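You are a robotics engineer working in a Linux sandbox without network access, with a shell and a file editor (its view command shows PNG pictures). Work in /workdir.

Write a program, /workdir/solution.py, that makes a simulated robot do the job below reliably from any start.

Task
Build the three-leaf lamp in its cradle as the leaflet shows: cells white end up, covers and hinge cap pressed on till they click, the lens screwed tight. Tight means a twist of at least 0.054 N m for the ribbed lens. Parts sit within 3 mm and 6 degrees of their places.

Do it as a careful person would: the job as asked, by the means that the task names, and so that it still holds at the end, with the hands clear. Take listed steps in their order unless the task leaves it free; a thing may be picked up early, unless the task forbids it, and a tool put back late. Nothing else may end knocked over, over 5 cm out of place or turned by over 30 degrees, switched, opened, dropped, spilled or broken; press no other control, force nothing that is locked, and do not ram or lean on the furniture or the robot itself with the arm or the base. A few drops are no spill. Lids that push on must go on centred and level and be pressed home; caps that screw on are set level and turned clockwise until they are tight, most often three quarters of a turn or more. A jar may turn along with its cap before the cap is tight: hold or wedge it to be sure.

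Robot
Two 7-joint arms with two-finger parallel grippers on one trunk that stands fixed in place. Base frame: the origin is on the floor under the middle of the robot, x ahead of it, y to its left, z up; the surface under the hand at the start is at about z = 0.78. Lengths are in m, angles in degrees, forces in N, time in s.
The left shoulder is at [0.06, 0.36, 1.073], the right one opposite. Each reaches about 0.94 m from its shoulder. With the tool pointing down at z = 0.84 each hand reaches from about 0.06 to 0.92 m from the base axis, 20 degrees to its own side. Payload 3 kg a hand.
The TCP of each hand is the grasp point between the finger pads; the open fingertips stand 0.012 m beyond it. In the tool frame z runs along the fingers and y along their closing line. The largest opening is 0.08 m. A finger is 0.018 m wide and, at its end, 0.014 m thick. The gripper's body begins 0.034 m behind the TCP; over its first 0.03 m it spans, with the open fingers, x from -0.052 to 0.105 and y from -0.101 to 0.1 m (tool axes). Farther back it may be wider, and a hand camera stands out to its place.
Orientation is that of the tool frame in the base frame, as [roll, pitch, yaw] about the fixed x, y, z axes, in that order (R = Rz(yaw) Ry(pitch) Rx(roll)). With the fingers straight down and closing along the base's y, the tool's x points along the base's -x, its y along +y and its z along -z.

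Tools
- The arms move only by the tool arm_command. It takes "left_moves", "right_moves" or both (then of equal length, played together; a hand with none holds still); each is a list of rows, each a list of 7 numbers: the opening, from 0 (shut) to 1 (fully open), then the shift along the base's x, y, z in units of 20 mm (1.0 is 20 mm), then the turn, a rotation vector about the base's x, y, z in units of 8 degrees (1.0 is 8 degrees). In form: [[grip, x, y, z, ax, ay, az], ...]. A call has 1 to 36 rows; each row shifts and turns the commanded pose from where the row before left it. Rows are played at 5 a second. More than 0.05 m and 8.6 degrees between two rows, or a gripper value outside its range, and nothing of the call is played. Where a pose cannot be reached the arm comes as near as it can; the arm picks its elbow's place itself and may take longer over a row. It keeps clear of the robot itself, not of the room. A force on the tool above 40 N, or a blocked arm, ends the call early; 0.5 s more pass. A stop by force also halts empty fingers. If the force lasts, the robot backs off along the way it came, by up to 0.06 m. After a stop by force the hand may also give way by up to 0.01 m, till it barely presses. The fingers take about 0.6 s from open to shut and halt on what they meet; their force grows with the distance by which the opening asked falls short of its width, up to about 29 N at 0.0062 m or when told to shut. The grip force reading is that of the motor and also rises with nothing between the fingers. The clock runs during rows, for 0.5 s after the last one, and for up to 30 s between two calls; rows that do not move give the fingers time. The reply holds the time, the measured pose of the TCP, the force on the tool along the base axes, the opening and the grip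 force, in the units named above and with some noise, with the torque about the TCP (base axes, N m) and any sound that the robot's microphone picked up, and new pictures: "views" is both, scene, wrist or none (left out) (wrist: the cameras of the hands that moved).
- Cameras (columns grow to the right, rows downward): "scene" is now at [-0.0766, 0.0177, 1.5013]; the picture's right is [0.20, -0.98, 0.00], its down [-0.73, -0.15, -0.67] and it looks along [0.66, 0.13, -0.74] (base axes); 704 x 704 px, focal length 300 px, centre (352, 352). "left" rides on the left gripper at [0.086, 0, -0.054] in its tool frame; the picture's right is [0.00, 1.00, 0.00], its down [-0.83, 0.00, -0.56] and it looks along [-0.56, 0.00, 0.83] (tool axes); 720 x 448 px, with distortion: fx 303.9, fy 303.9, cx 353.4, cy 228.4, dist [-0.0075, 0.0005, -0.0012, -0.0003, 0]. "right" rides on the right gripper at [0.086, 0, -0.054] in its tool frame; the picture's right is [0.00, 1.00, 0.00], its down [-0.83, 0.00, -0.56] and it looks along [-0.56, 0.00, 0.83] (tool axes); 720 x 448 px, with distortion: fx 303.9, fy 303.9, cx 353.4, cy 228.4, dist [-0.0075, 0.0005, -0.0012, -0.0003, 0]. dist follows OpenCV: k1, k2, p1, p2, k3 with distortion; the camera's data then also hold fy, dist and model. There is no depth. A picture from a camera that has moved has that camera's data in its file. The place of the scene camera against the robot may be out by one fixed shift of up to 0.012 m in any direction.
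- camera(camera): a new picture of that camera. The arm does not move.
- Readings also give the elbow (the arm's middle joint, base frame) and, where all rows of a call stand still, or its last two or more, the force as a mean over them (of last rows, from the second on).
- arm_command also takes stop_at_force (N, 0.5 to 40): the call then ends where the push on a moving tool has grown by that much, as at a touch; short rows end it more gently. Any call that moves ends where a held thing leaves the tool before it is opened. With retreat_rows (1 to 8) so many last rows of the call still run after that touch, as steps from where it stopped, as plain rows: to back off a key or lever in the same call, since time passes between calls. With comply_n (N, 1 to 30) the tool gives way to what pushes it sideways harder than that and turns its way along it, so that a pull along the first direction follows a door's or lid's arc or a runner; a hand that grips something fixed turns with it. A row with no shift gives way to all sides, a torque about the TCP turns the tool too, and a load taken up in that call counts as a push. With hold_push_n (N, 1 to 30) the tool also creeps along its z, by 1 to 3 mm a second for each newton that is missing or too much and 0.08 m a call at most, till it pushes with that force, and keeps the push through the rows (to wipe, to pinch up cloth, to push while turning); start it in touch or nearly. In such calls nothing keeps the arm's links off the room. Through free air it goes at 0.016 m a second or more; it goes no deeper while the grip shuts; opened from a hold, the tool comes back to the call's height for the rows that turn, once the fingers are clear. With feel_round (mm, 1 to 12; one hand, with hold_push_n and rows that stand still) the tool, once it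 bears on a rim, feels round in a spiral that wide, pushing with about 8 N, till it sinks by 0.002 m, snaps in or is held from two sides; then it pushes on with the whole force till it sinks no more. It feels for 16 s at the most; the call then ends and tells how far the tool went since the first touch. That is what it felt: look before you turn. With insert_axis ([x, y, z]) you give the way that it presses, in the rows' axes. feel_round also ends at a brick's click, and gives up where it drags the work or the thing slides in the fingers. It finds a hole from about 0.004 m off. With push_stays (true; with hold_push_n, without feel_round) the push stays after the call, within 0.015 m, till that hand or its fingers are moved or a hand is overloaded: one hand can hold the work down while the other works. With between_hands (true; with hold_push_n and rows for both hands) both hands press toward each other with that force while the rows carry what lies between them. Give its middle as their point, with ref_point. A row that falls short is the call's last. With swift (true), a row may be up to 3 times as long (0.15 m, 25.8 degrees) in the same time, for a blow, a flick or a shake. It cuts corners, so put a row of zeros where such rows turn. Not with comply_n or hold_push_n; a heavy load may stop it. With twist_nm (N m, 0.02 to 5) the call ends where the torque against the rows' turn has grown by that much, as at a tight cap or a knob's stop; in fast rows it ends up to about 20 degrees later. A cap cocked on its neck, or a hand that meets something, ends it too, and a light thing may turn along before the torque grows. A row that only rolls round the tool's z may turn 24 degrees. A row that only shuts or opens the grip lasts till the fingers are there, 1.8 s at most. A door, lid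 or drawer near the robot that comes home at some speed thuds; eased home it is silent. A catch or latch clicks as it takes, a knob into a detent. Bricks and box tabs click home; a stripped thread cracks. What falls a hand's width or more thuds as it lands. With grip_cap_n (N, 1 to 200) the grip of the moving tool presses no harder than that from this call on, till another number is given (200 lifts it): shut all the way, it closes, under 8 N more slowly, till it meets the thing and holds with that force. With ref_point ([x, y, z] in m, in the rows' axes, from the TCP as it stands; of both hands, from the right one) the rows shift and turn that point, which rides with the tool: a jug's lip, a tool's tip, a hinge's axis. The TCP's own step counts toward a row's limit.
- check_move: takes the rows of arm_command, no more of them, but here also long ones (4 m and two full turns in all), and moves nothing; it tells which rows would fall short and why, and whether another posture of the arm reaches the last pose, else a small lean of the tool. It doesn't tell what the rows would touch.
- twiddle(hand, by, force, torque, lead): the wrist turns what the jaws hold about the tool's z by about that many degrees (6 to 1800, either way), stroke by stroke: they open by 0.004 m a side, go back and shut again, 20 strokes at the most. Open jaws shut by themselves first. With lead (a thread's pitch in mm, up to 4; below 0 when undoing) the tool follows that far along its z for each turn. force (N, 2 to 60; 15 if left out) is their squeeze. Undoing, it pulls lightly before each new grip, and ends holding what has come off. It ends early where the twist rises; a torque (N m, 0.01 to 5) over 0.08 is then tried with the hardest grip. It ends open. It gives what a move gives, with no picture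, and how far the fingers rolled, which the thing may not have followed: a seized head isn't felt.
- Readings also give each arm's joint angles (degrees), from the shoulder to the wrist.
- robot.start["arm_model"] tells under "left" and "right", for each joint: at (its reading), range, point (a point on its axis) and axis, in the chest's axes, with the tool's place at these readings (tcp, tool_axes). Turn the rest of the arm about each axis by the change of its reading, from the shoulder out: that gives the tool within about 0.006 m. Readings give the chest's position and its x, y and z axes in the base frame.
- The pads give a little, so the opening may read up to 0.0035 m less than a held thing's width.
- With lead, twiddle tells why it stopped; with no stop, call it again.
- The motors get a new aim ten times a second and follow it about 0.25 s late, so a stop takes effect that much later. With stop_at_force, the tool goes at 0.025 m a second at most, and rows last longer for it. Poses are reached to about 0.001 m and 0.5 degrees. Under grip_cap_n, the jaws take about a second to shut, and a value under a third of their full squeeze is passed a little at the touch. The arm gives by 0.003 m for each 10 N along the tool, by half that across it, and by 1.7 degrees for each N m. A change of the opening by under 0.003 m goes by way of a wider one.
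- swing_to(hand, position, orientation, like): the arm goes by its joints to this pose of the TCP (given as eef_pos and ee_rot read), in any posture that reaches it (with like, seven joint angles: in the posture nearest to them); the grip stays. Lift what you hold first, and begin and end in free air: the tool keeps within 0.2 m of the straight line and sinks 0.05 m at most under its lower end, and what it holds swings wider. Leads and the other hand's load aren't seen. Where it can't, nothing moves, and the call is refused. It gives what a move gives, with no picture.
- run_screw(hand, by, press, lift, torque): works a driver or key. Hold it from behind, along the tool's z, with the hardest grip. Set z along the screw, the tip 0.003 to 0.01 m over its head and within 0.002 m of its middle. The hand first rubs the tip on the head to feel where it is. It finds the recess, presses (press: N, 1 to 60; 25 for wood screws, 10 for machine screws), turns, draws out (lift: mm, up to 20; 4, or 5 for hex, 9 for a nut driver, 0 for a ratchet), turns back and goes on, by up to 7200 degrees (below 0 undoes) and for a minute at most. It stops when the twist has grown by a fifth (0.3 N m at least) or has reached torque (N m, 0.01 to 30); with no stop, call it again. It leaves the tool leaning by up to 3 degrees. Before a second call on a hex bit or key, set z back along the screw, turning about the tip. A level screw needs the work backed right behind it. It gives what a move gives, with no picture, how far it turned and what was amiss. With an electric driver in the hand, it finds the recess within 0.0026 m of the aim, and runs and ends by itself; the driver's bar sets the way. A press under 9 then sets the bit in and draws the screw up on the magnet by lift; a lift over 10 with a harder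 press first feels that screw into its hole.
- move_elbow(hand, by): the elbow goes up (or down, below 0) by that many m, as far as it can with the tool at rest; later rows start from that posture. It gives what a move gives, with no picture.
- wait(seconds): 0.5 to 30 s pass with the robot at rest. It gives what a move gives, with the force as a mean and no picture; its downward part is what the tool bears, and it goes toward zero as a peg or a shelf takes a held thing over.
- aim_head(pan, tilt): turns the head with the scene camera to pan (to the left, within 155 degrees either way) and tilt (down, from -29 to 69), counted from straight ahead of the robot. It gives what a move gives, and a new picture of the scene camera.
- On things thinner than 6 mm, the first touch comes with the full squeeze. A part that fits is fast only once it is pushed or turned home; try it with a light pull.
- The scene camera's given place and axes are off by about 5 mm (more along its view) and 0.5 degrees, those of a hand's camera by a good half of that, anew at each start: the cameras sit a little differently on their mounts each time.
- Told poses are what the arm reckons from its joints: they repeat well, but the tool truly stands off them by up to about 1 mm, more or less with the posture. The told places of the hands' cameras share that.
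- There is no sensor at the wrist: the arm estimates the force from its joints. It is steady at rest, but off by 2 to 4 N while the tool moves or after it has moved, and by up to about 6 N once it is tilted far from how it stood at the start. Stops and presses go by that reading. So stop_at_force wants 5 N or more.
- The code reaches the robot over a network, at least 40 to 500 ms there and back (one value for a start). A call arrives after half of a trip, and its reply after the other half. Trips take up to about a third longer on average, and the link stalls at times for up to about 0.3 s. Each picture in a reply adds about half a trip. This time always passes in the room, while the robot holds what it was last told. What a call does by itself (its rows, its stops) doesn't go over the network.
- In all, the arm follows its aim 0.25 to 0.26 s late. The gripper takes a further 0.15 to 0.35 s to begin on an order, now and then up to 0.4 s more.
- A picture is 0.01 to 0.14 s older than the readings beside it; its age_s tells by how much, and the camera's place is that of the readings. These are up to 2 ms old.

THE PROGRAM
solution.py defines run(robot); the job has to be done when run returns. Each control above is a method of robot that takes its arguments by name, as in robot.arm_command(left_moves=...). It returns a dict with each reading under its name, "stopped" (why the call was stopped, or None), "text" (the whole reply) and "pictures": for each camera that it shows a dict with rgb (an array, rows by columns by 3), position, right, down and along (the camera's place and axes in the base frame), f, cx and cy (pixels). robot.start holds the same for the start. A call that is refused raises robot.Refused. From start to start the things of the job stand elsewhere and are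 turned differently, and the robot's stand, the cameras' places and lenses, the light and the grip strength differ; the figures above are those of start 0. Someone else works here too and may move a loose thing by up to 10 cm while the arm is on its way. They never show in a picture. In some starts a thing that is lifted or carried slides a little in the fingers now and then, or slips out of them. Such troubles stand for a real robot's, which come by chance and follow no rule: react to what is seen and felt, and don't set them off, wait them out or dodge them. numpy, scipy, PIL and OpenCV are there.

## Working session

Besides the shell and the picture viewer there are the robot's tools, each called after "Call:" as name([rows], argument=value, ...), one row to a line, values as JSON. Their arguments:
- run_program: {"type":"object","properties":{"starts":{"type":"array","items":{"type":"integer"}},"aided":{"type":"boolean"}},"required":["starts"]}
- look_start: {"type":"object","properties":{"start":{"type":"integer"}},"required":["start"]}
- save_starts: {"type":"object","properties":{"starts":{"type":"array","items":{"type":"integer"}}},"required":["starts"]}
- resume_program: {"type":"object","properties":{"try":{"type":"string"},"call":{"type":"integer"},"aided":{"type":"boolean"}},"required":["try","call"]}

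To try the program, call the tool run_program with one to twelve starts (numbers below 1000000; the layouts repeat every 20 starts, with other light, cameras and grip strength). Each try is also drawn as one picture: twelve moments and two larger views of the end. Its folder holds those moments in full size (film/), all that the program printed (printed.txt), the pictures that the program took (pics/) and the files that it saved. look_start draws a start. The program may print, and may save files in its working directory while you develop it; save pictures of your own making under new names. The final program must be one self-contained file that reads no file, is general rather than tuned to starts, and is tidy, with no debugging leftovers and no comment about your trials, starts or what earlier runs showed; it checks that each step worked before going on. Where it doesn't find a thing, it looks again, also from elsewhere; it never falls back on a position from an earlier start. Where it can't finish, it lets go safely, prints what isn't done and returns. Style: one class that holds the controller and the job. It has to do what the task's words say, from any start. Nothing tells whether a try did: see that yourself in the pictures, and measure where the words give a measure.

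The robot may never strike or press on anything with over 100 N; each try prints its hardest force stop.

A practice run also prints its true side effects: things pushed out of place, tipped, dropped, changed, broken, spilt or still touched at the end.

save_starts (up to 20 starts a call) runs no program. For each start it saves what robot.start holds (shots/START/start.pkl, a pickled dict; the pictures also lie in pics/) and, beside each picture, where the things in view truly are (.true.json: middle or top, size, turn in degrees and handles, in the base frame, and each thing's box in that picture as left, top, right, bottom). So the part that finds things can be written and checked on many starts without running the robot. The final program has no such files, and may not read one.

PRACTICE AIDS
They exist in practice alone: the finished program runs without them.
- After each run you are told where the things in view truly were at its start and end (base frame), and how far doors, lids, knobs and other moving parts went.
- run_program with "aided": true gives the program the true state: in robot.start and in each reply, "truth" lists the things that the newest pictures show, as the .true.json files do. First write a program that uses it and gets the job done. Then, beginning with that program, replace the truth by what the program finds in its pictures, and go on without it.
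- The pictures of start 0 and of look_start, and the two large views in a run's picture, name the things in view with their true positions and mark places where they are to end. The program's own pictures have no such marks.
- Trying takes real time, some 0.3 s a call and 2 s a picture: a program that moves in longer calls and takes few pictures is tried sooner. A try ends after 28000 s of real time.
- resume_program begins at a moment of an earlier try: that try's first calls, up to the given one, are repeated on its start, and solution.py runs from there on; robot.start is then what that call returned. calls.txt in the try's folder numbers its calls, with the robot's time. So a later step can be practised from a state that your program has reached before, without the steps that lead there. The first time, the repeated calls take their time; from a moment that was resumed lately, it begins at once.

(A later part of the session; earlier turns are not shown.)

```bash
cd /workdir; cat src/e_plan.py
```

```text
# ---------------------------------------------------------------- planning

SIDE = {"left": 1, "right": -1}
OTHER = {"left": "right", "right": "left"}
ROUND = range(0, 360, 15)
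NO_WAY = Record(cost=np.inf)


def fitting(turns, entry, beyond, slack, force, drops=(0,), lean=55, tip=(0, 0, 0), aim=0.8):
    """How a part goes into its seat.

    turns: those about its axis that leave it the same. entry: how deep it goes in. beyond: how much deeper the hand aims.
    slack: how far short it may stop. force: the most that it may take. drops: the heights from which it may be let go.
    lean: the most that the tool may lean. tip and aim: its point that goes in first, and how truly that must be aimed.
    """
    return Record(**locals())


FITTING = {
    "hub": fitting((0, 120, 240), entry=26, beyond=1, slack=4, force=8, drops=(0, 6, 12, 16)),
    "cell": fitting(ROUND, entry=36, beyond=0, slack=5, force=7, drops=(10, 14, 18, 22), lean=33),
    "leaf": fitting((0,), entry=7, beyond=2, slack=2.5, force=6, tip=(51, 0, 5), aim=0.45),
    "strip": fitting((0, 180), entry=10, beyond=3, slack=2, force=6, drops=(0, 9.6, *range(12, 27, 2))),
    "cover": fitting((0, 180), entry=4, beyond=4, slack=2.5, force=8),
    "cap": fitting(ROUND, entry=14, beyond=4, slack=3.5, force=8, drops=(0, 2.5, 5)),
    "lens": fitting(ROUND, entry=4, beyond=3, slack=2, force=6)}
SNAPS = ("cover", "cap")
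LENS_PITCH, LENS_TRAVEL, LENS_TORQUE = 2.0, 4.0, 0.08

# The hub and the leaves have some play in the cradle: how much, about which point, and what rides on them.
PLAY = {"hub": Record(spread=(0.3, 0.3, 0.15, 1.2, 1.2, 1.5), pivot=(0, 0, 13), riders=("cap", "lens")),
        "leaf": Record(spread=(0.7, 0.6, 0.2, 0.4, 0.3, 0.8), pivot=(0, 0, 0), riders=("strip", "cover"))}


def spaced(low, high, step):
    return range(low, high + 1, step)


def grips(width, yaws, pitches, points, axes=np.eye(4), twists=((0, 0, 0),), wall=0):
    """Tool poses in a part's frame that shut on that width. points are x, z, how far the TCP stays back, and a cost.

    With a twist (turns about x and z, and a step aside) the tool comes askew, and the shutting fingers bring the part in line.
    With wall, the grip is on a hollow part's wall, so far from its axis.
    Grips of one family differ only in their twist or, on a round part, in their yaw.
    """
    found = []
    for pitch, flip, (x, z, back, cost) in product(pitches, (0, 180), points):
        family, tool = object(), turn("y", pitch) @ turn("z", flip) @ DOWN @ shift(z=-back)
        for about_x, about_z, aside in twists:
            twist = turn("x", about_x) @ turn("z", about_z) @ shift(y=aside)
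            skew, roll = np.arcsin(abs((inv(tool) @ twist @ tool)[1, [0, 2]]))
            span = (width + 18 * np.sin(skew)) / np.cos(skew) + 2 * abs(aside)
            for yaw in yaws:
                at = axes @ turn("z", yaw) @ shift(x, wall, z)
                found.append(Record(
                    pose=at @ tool, take=at @ twist @ tool, width=width, span=span, wall=wall,
                    family=(family, 0 if yaws is ROUND else yaw), plain=not (about_x or about_z or aside),
                    cost=cost + min(abs(pitch), 90) / 40 + 5 * skew + 14 * roll + abs(aside) / 8))
    return found


def plate_grips(z, blind_cost):
    """Across a leaf or a cover: from above or below, also askew, and by its two faces.

    blind_cost is added where the camera is not on the side of the hinge.
    """
    def places(reach, step, *backs):
        return [(x, z, back, abs(x) / 25 + cost) for x in spaced(-reach, reach, step) for back, cost in backs]

    found = grips(40, [0], [*spaced(-50, 50, 10), -90, 90, *spaced(140, 220, 20)], places(35, 7, (8, 0), (11, 0.8), (13.5, 1.8)))
    found += grips(40, [0], (-20, 0, 20, 180), places(21, 14, (9, 1), (11.5, 1.8)),
                   twists=list(product((-12, -6, 0, 6, 12), (-40, -28, -15, 0, 15, 28, 40), [0])))
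    found += grips(13, [0], (0, 180), [(x, y, 4, 2) for x in (-20, 20) for y in (-13, 13)], shift(z=6.5) @ turn("x", 90))
    for grip in found:
        grip.cost += blind_cost * (grip.pose[0, 0] < 0)
    return found


def strip_points(reach, step, *backs):
    return [(x, 0.8, back, abs(x) / 25 + cost) for x in spaced(-reach, reach, step) for back, cost in backs]


def corner_grips(pitch):
    """Across a cell that leans on something, with just the corners of the pads."""
    sine, cosine = np.sin(np.radians(pitch)), np.cos(np.radians(pitch))
    points = [(0, z, 12 + (9 * cosine - 3.8) / sine, 3) for z in (17, 22, 27, 32)]
    return grips(14, (-9, 0, 9), [pitch], points, twists=[(0, 0, aside) for aside in (-14, -7, 0, 7, 14)])


GRIPS = {
    "hub": grips(56, (0, 120, 240), spaced(-40, 40, 10), [(4.5, 56, 0, 0), (4.5, 58, 5, 0.4), (4.5, 68, 0, 0.8)])
    + grips(56, spaced(0, 345, 15), (50, 62, 75, 90, 105), [(0, 49, 2, 1), (0, 49, 7, 1.6)],
            twists=[(about_x, 0, 0) for about_x in (-24, -12, 0, 12, 24)])
    + grips(15, (0, 120, 240), spaced(30, 105, 15), [(37, 65, 6, 2.5), (37, 65, 9, 3)])
    + grips(25.8, spaced(0, 330, 30), spaced(60, 180, 15), [(0, 16, 2, 1), (0, 17, 8, 2)]),
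    "cell": grips(14, ROUND, spaced(0, 180, 10), [(0, 41, 3, 0), (0, 41, 6, 0.5), (0, 39, 9, 1), (0, 30, 9, 1.3),
                                                  (0, 20, 8, 1.5), (0, 10, 5, 1.2), (0, 10, 8, 1.5)])
    + grips(14, ROUND, [180], [(0, 5, 9, 2)]) + [grip for pitch in spaced(44, 70, 2) for grip in corner_grips(pitch)],
    "leaf": plate_grips(6.5, 1.5),
    "cover": plate_grips(9, 0),
    "strip": grips(30, [0], (-20, 0, 20), strip_points(24, 12, (4, 0), (7, 2)))
    + grips(8, [90], [0], [(0, 3.8, 10, 5.5)]) + grips(12, [0], [0], [(0, 3.8, 10, 6)])
    + grips(30, [0], spaced(160, 200, 10), strip_points(24, 12, (7, 1), (9, 1.5), (10.5, 3)))
    + grips(74, [90], spaced(150, 210, 10), strip_points(12, 6, (7, 1.5), (9, 2), (10.5, 3.5))),
    "cap": grips(53.8, ROUND, (0, 10), [(0, 10, 10, 0), (0, 10, 14, 1.5)]) + grips(53.8, ROUND, (75, 90), [(0, 13.5, 9, 2)])
    + grips(18.2, ROUND, (165, 180, 195), [(0, 1, 4, 2), (0, 1, 7, 3)], wall=31.9),
    "lens": grips(51, ROUND, [*spaced(0, 60, 10), 75, 90, 110, 135, 160, 180], [(0, 9, 7.5, 0), (0, 9, 12, 0.8)])}


def misfit(item, seat):
    """How far any point of the part lies aside of where it belongs, and how far any stands proud."""
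    offset = inv(seat) @ item.pose
    if FITTING[item.kind].turns is ROUND:
        offset = offset @ turn("z", -heading(offset[:3, 0]))
    moves = carry(offset, item.form.corners) - item.form.corners
    return norm(moves[:, :2], axis=1).max(), moves[:, 2].max()


def yaw_of(pose):
    """How far a tool pose is turned about itself, taking it as a lean from pointing down and such a turn."""
    return np.degrees(np.arctan2(-pose[1, 0] - pose[0, 1], pose[1, 1] - pose[0, 0]))


def easy_yaw(hand, pose):
    """The yaw at which the last joint is in the middle of its range."""
    return heading(pose[:2, 3] - (60, 360 * SIDE[hand])) - 45 * SIDE[hand]


def strain(hand, pose):
    """A cost for a tool pose: infinite where the arm won't reach it."""
    wrist = pose[:3, 3] - 207 * pose[:3, 2] - (60, 360 * SIDE[hand], 1073)
    along = wrist @ pose[:3, 2]
    stretch = np.hypot(along, np.sqrt(wrist @ wrist - along ** 2) - 88)
    twist = abs(wrap(yaw_of(pose) - easy_yaw(hand, pose)))
    lean = np.degrees(np.arccos(min(max(-pose[2, 2], -1), 1)))
    if not 200 < stretch < 714 or twist > 152 or lean > 100:
        return np.inf
    return lean / 40 + (twist / 150) ** 2 * 0.6 + max(stretch - 670, 0) / 40


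def between(hand, start, yaw, goal, count=None):
    """Poses from start (whose yaw, not wrapped, is given) to goal, a row apart, and the last one's yaw."""
    lean, goal_lean = (rotvec(facing(-pose[:3, 2])) for pose in (start, goal))
    middle = yaw if abs(wrap(yaw_of(goal) - yaw)) < 10 else easy_yaw(hand, goal)
    goal_yaw = middle + wrap(yaw_of(goal) - middle)
    way = goal[:3, 3] - start[:3, 3]
    count = count or int(max(norm(way) / 40, (norm(goal_lean - lean) + abs(goal_yaw - yaw)) / 8.2)) + 1
    return [shift(*(start[:3, 3] + share * way)) @ spin(lean + share * (goal_lean - lean))
            @ turn("z", yaw + share * (goal_yaw - yaw)) @ DOWN for share in np.arange(1, count + 1) / count], goal_yaw


def hand_things(pose, opening):
    return [thing("fingers", finger_form(round(opening)), pose), thing("body", FORMS["body"], pose)]


def hand_room(pose, opening, things, enough=6.0):
    """How far the hand stays from the things; its body is given a wider berth than its fingers."""
    things = [item for item in things if item.form.radius + 300 > norm(centre(item) - pose[:3, 3])]
    room = clearance(carry(pose, finger_form(round(opening)).skin), things, enough)
    return room if room < 0 else min(room, clearance(carry(pose, FORMS["body"].skin), things, enough + 3) - 3)


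def least_room(poses, things):
    """The least room that the hand has at these poses and openings, as a cost."""
    least = np.inf
    for pose, opening in poses:
        least = min(least, hand_room(pose, opening, things))
        if least <= 1:
            return np.inf
    return 1.5 / least - 0.25


def clears_part(kind, grip):
    """Whether the open hand can come to that grip without touching the part itself."""
    return grip.wall or hand_room(grip.take, grip.span + 6, [thing(kind, FORMS[kind], np.eye(4))]) > -0.3


def approach(pose, grip, things):
    """The cost of the room that the hand has as it comes to the grip at that pose, and its best opening."""
    options = [(np.inf, 0)]
    for gap, cost in ((7, 0), (3.5, 0.6)):
        opening = min(grip.span + 2 * gap, 80)
        if cost < min(options)[0]:
            way = [(pose, opening), (pose, grip.span), (pose @ shift(z=-18), opening), (pose @ shift(z=-40), opening)]
            options.append((cost + least_room(way, things), opening))
    return min(options)


def cheapest(options, extra):
    """The options, cheapest first, once each has been given its extra cost; works out no more of those than it must."""
    done = []
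    for option in sorted((option for option in options if option.cost < np.inf), key=lambda option: option.cost):
        while done and done[0].cost <= option.cost:
            yield done.pop(0)
        option.cost += extra(option)
        if option.cost < np.inf:
            done = sorted(done + [option], key=lambda other: other.cost)
    yield from done


def by_family(function):
    """Remembers what a function of a hand and a grip gave for each family of grips."""
    memory = {}

    def remembered(hand, grip):
        if (hand, grip.family) not in memory:
            memory[hand, grip.family] = function(hand, grip)
        return memory[hand, grip.family]

    return remembered


def placements(places, things, hand, grip):
    """The ways to bring a part, so held, to one of the places and let go of it there, the best first."""
    options = [Record(place=place, pose=place.pose @ grip.pose, cost=place.cost) for place in places]
    for option in options:
        option.cost += strain(hand, option.pose) if option.pose[2, 2] < -np.cos(np.radians(option.place.lean)) else np.inf
    return cheapest(options, lambda option: least_room([(option.pose @ shift(z=-back), grip.width + 7) for back in (0, 25)], things))


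def best_placement(places, things, hand, grip):
    return next(placements(places, things, hand, grip), NO_WAY)


def seat_places(kind, seat):
    rules = FITTING[kind]
    return [Record(pose=shift(z=drop) @ seat @ turn("z", angle), turn=turn("z", angle), drop=drop, lean=rules.lean,
                   cost=2 * drop / rules.entry) for angle in rules.turns for drop in rules.drops]


def on_bench(board, point, margin=0):
    x, y, _ = carry(inv(board), point)
    return margin - 132 < x < 320 - margin and margin - 570 < y < 700 - margin


def elbow_room(point, things):
    """How far the things stay from a part at this point and from a hand over it."""
    return min(clearance((point + 10 * UP)[None], standing(things), 99) + 50, clearance((point + 50 * UP)[None], things[:1], 150))


def free_spots(kind, board, things):
    """Points on the board or the bench with room for a part, each with a cost: the best few on either side."""
    found = []
    for side in (1, -1):
        spots = [carry(board, (x, y * side, -8 * (y > 400))) for y in (*spaced(130, 330, 40), 450, 500) for x in spaced(-45, 90, 45)]
        spots = [(spot, elbow_room(spot, things)) for spot in spots]
        spots = [(spot, (150 - room) / 50 + norm(spot - board[:3, 3]) / 500) for spot, room in spots
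                 if clearance((spot + 5 * UP)[None], standing(things), 99) > FORMS[kind].radius + 8]
        found += sorted(spots, key=lambda entry: entry[1])[:4]
    return found


def upright_places(kind, board, things):
    """Where a part can be put by, the right way up."""
    spots = [(carry(board, (82, 208, 1)), 0)] if kind == "hub" else free_spots(kind, board, things)
    return [Record(pose=shift(*spot) @ turn("z", yaw), lean=73, cost=cost) for spot, cost in spots for yaw in range(0, 360, 30)]


def loose_places(item, grip, spots):
    """Where a part can be put by as it hangs in that grip from a hand that points down."""
    hanging = DOWN @ inv(grip.pose)
    lowest = min(carry(hanging, item.form.corners)[:, 2].min(), -14)
    return [Record(pose=shift(*(spot - lowest * UP)) @ turn("z", yaw) @ hanging, lean=5, cost=6 + cost)
            for spot, cost in spots for yaw in (-90, 0, 90)]


def drags(part, hands, board, things):
    """The ways to drag the part into the open with the shut fingertips on top of it, the best first."""
    skin, middle, obstacles = carry(part.pose, part.form.skin), centre(part), standing(things)
    top = shift(*middle[:2], skin[norm(skin[:, :2] - middle[:2], axis=1) < 22, 2].max())
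    touches = [top @ turn("z", yaw) @ turn("y", lean) @ DOWN @ shift(9 * np.sign(lean), 0, -12)
               for yaw in range(0, 360, 15) for lean in (0, -20, 20, -40, 40, -60, 60)]
    least = min(clearance(skin + 1.5 * UP, things, 1), 0) - 0.5
    steps = [carry(turn("z", angle), (length, 0, 0)) for angle in range(0, 360, 30) for length in (40, 70, 100)]
    steps = [step for step in steps if on_bench(board, middle + step, 18)
             and all(clearance(skin + 1.5 * UP + share * step, things, 1) > least for share in (0.15, 0.4, 0.7, 1))]
    touches = [Record(hand=hand, pose=pose, cost=cost + strain(hand, pose)) for hand, cost in hands.items() for pose in touches]
    touches = islice(cheapest(touches, lambda touch: least_room([(touch.pose, 0)], obstacles)), 30)
    steps = [(step, norm(step) / 100 - elbow_room(middle + step, things) / 20) for step in steps]
    options = [Record(hand=touch.hand, pose=touch.pose, step=step, cost=touch.cost + cost + strain(touch.hand, shift(*step) @ touch.pose))
               for touch in touches for step, cost in steps]
    return cheapest(options, lambda option: least_room(
        [(shift(*(share * option.step)) @ option.pose, 0) for share in (0.3, 0.6, 1)], obstacles))


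def handovers(kind, onward, things, giver, first):
    """The ways for the other hand to take over a part that the giver holds by the first grip, the best first."""
    taker, giving = OTHER[giver], hand_things(first.pose, first.width + 7)

    def extra(option):
        second = option.grip
        cost = onward(taker, second).cost
        if cost == np.inf or min(hand_room(second.pose @ shift(z=-back), second.width + 14, giving) for back in (0, 30)) < 4:
            return np.inf
        tools = {giver: first.pose, taker: second.pose}
        level = turn("x", -90) @ inv(facing(tools["right"][:3, 2] - tools["left"][:3, 2]))
        meetings = [Record(pose=shift(400, 0, z) @ turn("z", yaw) @ turn("y", roll) @ level, cost=(z - 970) / 200)
                    for z in (970, 1050) for yaw in (-20, 0, 20) for roll in range(0, 360, 30)]
        for meeting in meetings:
            meeting.cost += sum(strain(hand, meeting.pose @ tool) for hand, tool in tools.items()) / 2
        meeting = next(cheapest(meetings, lambda one: least_room([(one.pose @ tool, 80) for tool in tools.values()], things)), NO_WAY)
        if meeting is not NO_WAY:
            option.pose, option.taking = meeting.pose @ first.pose, meeting.pose @ second.pose
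        return cost + meeting.cost if clears_part(kind, second) else np.inf

    seconds = [Record(grip=grip, cost=grip.cost) for grip in GRIPS[kind]
               if grip.plain and grip.pose[2, 2] < -0.6 and grip.pose[:3, 2] @ first.pose[:3, 2] < 0.4]
    return cheapest(sorted(seconds, key=lambda option: option.cost)[:60], extra)


def picks(part, hands, things, routes):
    """The ways to pick the part up: for each route in turn the best few.

    A route is a name and a function of the hand and the grip that gives the best way on from there.
    """
    def extra(onward, plan):
        pick = plan.pick
        if pick.room is None:
            pick.room, pick.opening = approach(pick.pose, pick.grip, things)
        if pick.room == np.inf or not clears_part(part.kind, pick.grip):
            return np.inf
        plan.onward = onward(pick.hand, pick.grip)
        return pick.room + plan.onward.cost

    if FITTING[part.kind].turns is ROUND:
        part.pose = part.pose @ turn("z", heading(part.pose[2, :2]))
    options = [Record(hand=hand, grip=grip, pose=part.pose @ grip.take, cost=grip.cost + cost, room=None)
               for hand, cost in hands.items() for grip in GRIPS[part.kind] if part.pose[2, :3] @ grip.take[:3, 2] < -0.4]
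    for pick in options:
        pick.cost += strain(pick.hand, pick.pose)
    for route, onward in routes:
        plans = [Record(pick=pick, route=route, cost=pick.cost) for pick in options]
        yield from islice(cheapest(plans, partial(extra, onward)), 15)
```

```bash
cd /workdir; sed -n 1,370p src/f_job.py
```

```text
# ---------------------------------------------------------------- the job

class Setback(Exception):
    """Something did not work out; the job looks again and tries anew."""


class LampBuilder:
    """Drives the two arms and keeps track of where everything is."""

    def __init__(self, robot):
        self.robot, self.reply = robot, robot.start
        self.bias = {hand: np.zeros(3) for hand in SIDE}
        self.aim = {hand: self.tool(hand) for hand in SIDE}
        self.opening = dict.fromkeys(SIDE, 80.0)
        self.gain = dict.fromkeys(SIDE, np.ones(3))
        self.mount = dict.fromkeys(SIDE, shift(86, 0, -54) @ turn("z", 90) @ turn("x", -34.23))
        self.held = {}
        self.cradle = None
        self.station, self.loose, self.built, self.play = [], [], {}, {}
        self.last_seen = {}
        self.placing = None
        self.snaps, self.surveyed, self.tight = 0, False, False

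    def call(self, control, **arguments):
        """Works a control of the robot, and keeps count of the snap fits that are heard to take or to pop open."""
        reply = getattr(self.robot, control)(**arguments)
        heard = str(reply.get("heard"))
        self.snaps += heard.count("snap") - heard.count("pop")
        return reply

    # ------------------------------------------------------------ moving

    def tool(self, hand):
        pose = shift(*(1000 * np.array(self.reply[hand + "_eef_pos"]) + self.bias[hand]))
        pose[:3, :3] = Rotation.from_euler("xyz", self.reply[hand + "_ee_rot"], degrees=True).as_matrix()
        return pose

    def width(self, hand):
        return 1000 * self.reply[hand + "_width"]

    def world(self, *without):
        return [item for item in [*self.station, *self.built.values(), *self.loose] if all(item is not one for one in without)]

    def in_hand(self, hand, tool):
        return [thing(item.kind, item.form, tool @ item.pose) for holder, item in self.held.items() if holder == hand]

    def path(self, hand, corners, count=None):
        """The poses of the rows that lead from the present aim through the corners, with a halt at each."""
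        joints, poses = self.reply[hand + "_joint angles"], [self.aim[hand]]
        yaw = SIDE[hand] * (joints[6] - joints[0] - joints[2])
        yaw += wrap(yaw_of(poses[0]) - yaw)
        for corner in corners:
            steps, yaw = between(hand, poses[-1], yaw, corner, count)
            poses += steps + steps[-1:] * (not count)
        return poses

    def rows(self, hand, poses):
        return [[self.opening[hand] / 80, *((b[:3, 3] - a[:3, 3]) / 20).tolist(), *(rotvec(b @ inv(a)) / 8).tolist()]
                for a, b in zip(poses, poses[1:])]

    def reaches(self, hand, corners):
        rows = self.rows(hand, self.path(hand, corners, 36 // len(corners)))
        return "fall short" not in self.call("check_move", **{hand + "_moves": rows})["text"]

    def move(self, hand, *corners, force=None, again=True, **options):
        """Moves in straight lines; with a force, only till it touches. Tells whether it got there."""
        rows = self.rows(hand, self.path(hand, corners))
        if force:
            options["stop_at_force"] = force
        for first in range(0, len(rows), 36):
            self.reply = self.call("arm_command", **{hand + "_moves": rows[first:first + 36]}, **options)
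            if self.reply["stopped"]:
                break
        goal, tool, stopped = corners[-1], self.tool(hand), self.reply["stopped"]
        if stopped:
            way = unit(goal[:3, 3] - self.aim[hand][:3, 3])
            goal = shift(*(way * (way @ (tool[:3, 3] - goal[:3, 3])))) @ goal
        miss = inv(goal) @ tool
        astray = norm(rotvec(miss)) > 2.5 or norm(miss[:3, 3]) > 3
        if not astray:
            self.aim[hand] = goal @ shift(*(0.25 * miss[:3, 3])) @ spin(0.25 * rotvec(miss))
        else:
            pressing = not stopped and norm(self.reply[hand + "_ft_force"]) > 7
            self.aim[hand] = goal if pressing else tool
        self.check_hold(hand)
        if force or not (stopped or astray):
            return not (stopped or astray)
        if again and not stopped:
            return self.move(hand, goal, again=False)
        raise Setback(f"the {hand} hand did not get where it was sent ({stopped})")

    def ease(self, hand, *corners):
        """Moves slowly where nothing should be met."""
        if not self.move(hand, *corners, force=9):
            raise Setback(f"the {hand} hand met something on its way")

    def check_hold(self, hand):
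        item = self.held.get(hand)
        if item and self.width(hand) < max(item.width - 6, 2):
            self.last_seen[item.kind] = self.tool(hand)[:3, 3]
            del self.held[hand]
            raise Setback(f"the {item.kind} slipped out of the fingers")

    def grip(self, hand, opening):
        self.opening[hand] = min(float(opening), 80.0)
        self.reply = self.call("arm_command", **{hand + "_moves": self.rows(hand, [self.aim[hand]] * 2)})

    def travel(self, hand, goal):
        """Goes up, across and down to the goal, no higher than it takes to pass over everything."""
        start = self.aim[hand]
        things = self.world() + hand_things(self.aim[OTHER[hand]], 80)
        opening = max(self.opening[hand], self.width(hand))

        def free(pose):
            loads = (carry(item.pose, item.form.skin) for item in self.in_hand(hand, pose))
            return min(hand_room(pose, opening, things, 20), *(clearance(load, things, 20) for load in loads), 20) > 17

        for height in max(start[2, 3], goal[2, 3]) + np.arange(0, 260, 20):
            corners = [placed(pose, (*pose[:2, 3], height)) for pose in (start, goal)]
            if all(free(pose) for pose in self.path(hand, corners) if pose[2, 3] > height - 0.01):
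                break
        self.move(hand, *[corner for corner, pose in zip(corners, (start, goal)) if height > pose[2, 3] + 1], goal)

    def park(self, hand):
        goal = shift(400, 520 * SIDE[hand], 1130) @ DOWN
        if norm(self.aim[hand][:3, 3] - goal[:3, 3]) > 20:
            self.travel(hand, goal)

    def hands_for(self, point):
        """The hands that may work at the point, each with a cost."""
        return {hand: norm(point[:2] - (60, 360 * side)) / 300 + 0.3 * (self.aim[hand][2, 3] > 1100)
                for hand, side in SIDE.items() if side * point[1] > -200}

    def nearest_hand(self, point):
        """The hand best placed for the point; the other one makes way."""
        hands = self.hands_for(point)
        hand = min(hands, key=hands.get)
        self.park(OTHER[hand])
        return hand

    # ------------------------------------------------------------ looking

    def view(self, hand, picture, tool):
        view = make_view(picture, tool @ self.mount[hand], self.gain[hand])
        view.tool, view.picture, view.hand = tool, picture, hand
        view.fingers = hand_things(tool, self.width(hand))[:1] + hand_things(self.tool(OTHER[hand]), self.width(OTHER[hand]))
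        return view

    def look(self, hand):
        return self.view(hand, self.call("camera", camera=hand)["pictures"][hand], self.tool(hand))

    def look_from(self, hand, pose):
        """A view from that pose, or from as near to it as the arm gets."""
        self.opening[hand] = 80.0
        with suppress(Setback):
            self.travel(hand, pose)
        return self.look(hand)

    def find_station(self):
        """Finds the board with the cradle, and calibrates both hand cameras on the way."""
        views = []
        for x, y in ((470, 220), (600, 260), (470, 520), (330, 260)):
            views += [self.look_from(hand, shift(x, y * side, 1130) @ DOWN) for hand, side in SIDE.items()]
            board = find_board(views)
            rivals = [fit([thing(kind, FORMS[kind], board @ turn("z", yaw) @ shift(x=-24)) for kind in ("cradle", "board")],
                          views, [], (8, 8, 4, 0.2, 0.2, 1.5)) for yaw in (0, 180)]
            best = max(rivals, key=lambda result: result.support)
            if best.support > 0.25:
                break
        else:
            raise Setback("the cradle is nowhere to be seen")
        self.set_station(best.items[0].pose)
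        survey = []
        for hand in ("right", "left"):
            survey += self.calibrate(hand, [view for view in views if view.hand == hand])
        leaflet = thing("leaflet", FORMS["leaflet"], self.cradle.pose @ shift(172, 20, -8))
        self.station += fit([leaflet], survey, self.station, (12, 40, 0.3, 0.05, 0.05, 2)).items
        self.scan(survey, list(COUNT))
        self.surveyed = True

    def set_station(self, pose):
        pose = shift(*pose[:3, 3]) @ turn("z", heading(pose[:3, 0]))
        self.station = [thing(kind, FORMS[kind], pose) for kind in ("cradle", "board", "holders", "bench", "rails", "surroundings")]
        self.cradle = self.station[0]

    def calibrate(self, hand, earlier):
        """Works out the camera's colour cast and mount from the finger pads and the level cradle.

        Gives two views of that hand's half of the bench.
        """
        side, origin = SIDE[hand], self.cradle.pose
        self.park(OTHER[hand])
        poses = [origin @ shift(-30, side * y, 272) @ DOWN for y in (360, 140)]
        poses += [shift(*origin[:3, 3]) @ turn("z", -side * yaw) @ shift(-45, 0, 180) @ DOWN for yaw in (0, 60, 120)]
        shots = [self.look_from(hand, pose) for pose in poses]
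        self.gain[hand] = board_gain(shots[:2], origin)
        views = [self.view(hand, shot.picture, shot.tool) for shot in shots + earlier]

        def fit_pads(spread):
            own = [Record(**{**vars(view), "eye": self.mount[hand], "fingers": []}) for view in views]
            self.set_mount(hand, views, inv(fit([thing("pads", FORMS["pads"], np.eye(4))], own, [], spread).motion))

        fit_pads((3, 3, 4, 0.02, 0.02, 0.02))
        cradle = fit([self.cradle], views[2:5], [], (5, 5, 3, 0.5, 0.5, 1)).items[0]
        self.set_station(cradle.pose)
        tilts = [rotvec(inv(view.tool) @ inv(fit([self.cradle], [view], [], (2, 2, 2, 0.5, 0.5, 0.5)).motion) @ view.tool)
                 for view in views[2:5]]
        self.set_mount(hand, views, spin(np.median(tilts, axis=0) * (1, 1, 0)))
        fit_pads((0.7, 0.7, 0.7, 0.01, 0.01, 0.5))
        self.set_station(fit([self.cradle], views[2:5], [], (1.5, 1.5, 1.5, 0.01, 0.01, 0.5)).items[0].pose)
        return views[:2]

    def set_mount(self, hand, views, correction):
        self.mount[hand] = correction @ self.mount[hand]
        for view in views:
            view.eye = view.tool @ self.mount[hand]

    def levels(self, view, pixel):
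        """The heights on which a part that shows at this pixel may lie: the bench, the board or the cradle."""
        top, levels = self.cradle.pose[2, 3], []
        point = at_height(view, pixel, top + 10)
        x, y, _ = carry(inv(self.cradle.pose), point)
        if on_bench(self.cradle.pose, point):
            levels.append(top if -110 < x < 160 and abs(y) < 395 else top - 8)
        if self.built and norm(at_height(view, pixel, top + 85)[:2] - self.cradle.pose[:2, 3]) < 135:
            levels.append(top + 78)
        return levels

    def scan(self, views, wanted):
        """Brings the loose parts up to date with the views, and looks for more of the wanted kinds."""
        wanted = set(wanted)
        for item in list(self.loose):
            if all(in_frame(view, project(view, centre(item)), 30) for view in views):
                others = self.world(item)
                signs = [evidence(view, COLOURS[item.form.main], others) for view in views]
                fresh = judged(item, views, signs, others, views[0].eye[:3, 3], item.flat)
                if item.kind in wanted or fresh.merit < item.merit - 0.2:
                    fresh = best_variant(fresh, views, signs, others, views[0].eye[:3, 3])
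                if fresh.merit > 0.55:
                    item.pose, item.merit, item.flat = fresh.pose, fresh.merit, fresh.flat
                elif fresh.shown > 0.5:
                    self.loose = [other for other in self.loose if other is not item]
                    self.last_seen[item.kind] = centre(item)
                    wanted.add(item.kind)
        missing = sorted({kind for kind, index in PARTS if (kind, index) not in self.built})
        for colour in sorted({FORMS[kind].main for kind in wanted}, key=lambda colour: COLOURS[colour] == "white"):
            kinds = [kind for kind in missing if FORMS[kind].main == colour]
            found = find_parts(views, COLOURS[colour], kinds, self.world(), self.levels)
            self.loose += [item for item in found if on_bench(self.cradle.pose, centre(item))]
        kept = []
        for item in sorted(self.loose, key=lambda item: -item.merit):
            rivals = kept + [other for other in self.built.values() if other.kind == item.kind]
            if all(max(overlap(item, other), overlap(other, item)) < 0.15 for other in rivals):
                kept.append(item)
        self.loose = kept

    def look_around(self, point, kind, yaw=0):
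        """Scans the place from two sides, near by, and gives the two views."""
        hand, views = self.nearest_hand(point), []
        for side in (1, -1):
            pose = shift(*point[:2], max(point[2] + 125, 930)) @ turn("z", yaw) @ shift(-35, 45 * side * SIDE[hand]) @ DOWN
            while strain(hand, pose) == np.inf or hand_room(pose, 80, self.world(), 25) < 20:
                pose = shift(*(15 * unit((300, 200 * SIDE[hand], 1100) - pose[:3, 3]))) @ pose
            views.append(self.look_from(hand, pose))
        self.scan(views, [kind])
        return views

    def locate(self, kind, seat):
        """A loose part of that kind, just seen from near by, with the views that show it."""
        spots = [carry(self.cradle.pose, (x, y, 0)) for x in (-40, 160) for y in (-440, -220, 0, 220, 440)]
        spots.sort(key=lambda spot: norm(spot - self.last_seen.get(kind, seat[:3, 3])))
        spots = [(spot, yaw) for yaw in (0, -60) for spot in spots]
        if kind in self.last_seen:
            spots.insert(0, (self.last_seen[kind] * (1, 1, 0), 0))
        for _ in range(30):
            parts = [item for item in self.loose if item.kind == kind]
            if parts:
                part = max(parts, key=lambda item: item.merit - 0.3 * item.refusals + (norm(item.pose[:3, 3] - seat[:3, 3]) < 50))
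                point = centre(part)
                views = self.look_around(point, kind)
                near = [item for item in self.loose if item.kind == kind and norm(centre(item) - point) < 30 and item.merit > 0.55]
                if near:
                    return max(near, key=lambda item: item.merit), views
                self.loose = [item for item in self.loose if item is not part]
            elif spots:
                spot, yaw = spots.pop(0)
                self.look_around(spot, kind, yaw)
        raise Setback(f"no {kind} is to be found")

    def follow_cradle(self, view, others):
        """Notes where the cradle stands if the view plainly shows that it has been nudged."""
        result = fit([self.cradle], [view], others, (4, 4, 0.5, 0.005, 0.005, 3))
        nudge = inv(self.cradle.pose) @ result.items[0].pose
        if result.length > 700 and result.support > 0.45 and (norm(nudge[:2, 3]) > 2 or norm(rotvec(nudge)) > 0.5):
            self.cradle.pose = self.cradle.pose @ shift(*nudge[:2, 3]) @ turn("z", heading(nudge[:, 0]))
            self.arrange()

    def register(self, hand, others=()):
        """Takes a view, corrects the hand's place by where the cradle shows in it, and follows the lamp's play."""
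        view = self.look(hand)
        others = [*others, *self.in_hand(hand, view.tool)]
        self.follow_cradle(view, self.world(self.cradle) + others)
        result = fit([self.cradle], [view], self.world(self.cradle) + others, (0.5, 0.5, 0.5, 0.005, 0.005, 0.005))
        if result.support > 0.3:
            correction = view.tool[:3, 3] - carry(result.motion, view.tool[:3, 3])
            self.bias[hand] = self.bias[hand] + correction
            self.aim[hand], view.eye, view.tool = (shift(*correction) @ pose for pose in (self.aim[hand], view.eye, view.tool))
        for (kind, index), base in self.built.items():
            if kind in PLAY:
                play, self.play[kind, index] = self.play.get((kind, index), np.eye(4)), np.eye(4)
                self.arrange()
                group = [base] + [self.built[rider, index] for rider in PLAY[kind].riders if (rider, index) in self.built]
                result = fit(group, [view], self.world(*group) + others, PLAY[kind].spread, base.pose, carry(base.pose, PLAY[kind].pivot))
                fresh = inv(base.pose) @ result.items[0].pose
                plain = result.shown > 0.45 or (result.length > 220 and norm(rotvec(inv(play) @ fresh)) > 1.3)
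                self.play[kind, index] = fresh if plain and result.support > 0.35 else play
        self.arrange()
        return view

    def arrange(self):
        for key, item in self.built.items():
            item.pose = self.seat(*key) @ self.play.get(key, np.eye(4))

    def measure_held(self, hand, view):
        """Updates how the part sits in the fingers, and gives its pose."""
        item = self.in_hand(hand, view.tool)[0]
        result = best_fit([fit([item], [view], self.world(), spread, view.tool, view.tool[:3, 3])
                           for spread in ((1.2, 0.6, 1.2, 3, 2.4, 2), (4, 0.6, 4, 6, 8, 3), (10, 0.6, 10, 3, 20, 2))])
        if result.support < 0.25:
            raise Setback(f"the {item.kind} does not show in the fingers as it should")
        self.held[hand].pose = inv(view.tool) @ result.items[0].pose
        return result.items[0].pose

    # ------------------------------------------------------------ handling parts

    def seat(self, kind, index):
        """Where the part belongs, going by how the parts before it truly sit."""
        cradle, arm = self.cradle.pose, turn("z", 120 * index)
        if kind == "hub":
            return cradle @ shift(z=8.6)
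        hub = self.built["hub", 0].pose
        if kind == "cell":
            return hub @ arm @ turn("z", 60) @ shift(14.5, 0, 36)
        if kind == "leaf":
            pin, fence = carry(inv(cradle) @ hub @ arm, (34.1, 0, 68.5)), carry(arm, (114, 0, 0))
            return cradle @ shift(*pin[:2], 69.2) @ turn("z", heading(pin - fence)) @ shift(x=-50.8)
        base, z = {"strip": (("leaf", index), 3), "cover": (("leaf", index), 9), "cap": (("hub", 0), 73), "lens": (("cap", 0), 23.5)}[kind]
        return self.built[base].pose @ shift(z=z)

    def seating(self, kind, seat, things):
        """A function that gives the best way for a hand with a grip to seat the part."""
        return by_family(partial(best_placement, seat_places(kind, seat), things))

    def routes(self, part, seat):
        """Straight to the seat, by way of the other hand, by way of a free spot for a new grip, or just out into the open."""
        things, board = self.world(part), self.cradle.pose
        seating = self.seating(part.kind, seat, things)
        upright, spots = upright_places(part.kind, board, self.world()), free_spots(part.kind, board, self.world())
        return [("direct", seating),
                ("over", by_family(lambda *hold: next(handovers(part.kind, seating, things, *hold), NO_WAY))),
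                ("aside", by_family(partial(best_placement, upright, things))),
                ("aside", by_family(lambda hand, grip: best_placement(loose_places(part, grip, spots), things, hand, grip)))]

    def plan(self, part, seat):
        """The best way to pick the part up and go on with it that the arm can follow, if there is any."""
        for plan in picks(part, self.hands_for(centre(part)), self.world(part), self.routes(part, seat)):
            self.park(OTHER[plan.pick.hand])
            heights = ((plan.pick.pose, (60, 0, 120)), (plan.onward.pose, (60, 0)))
```

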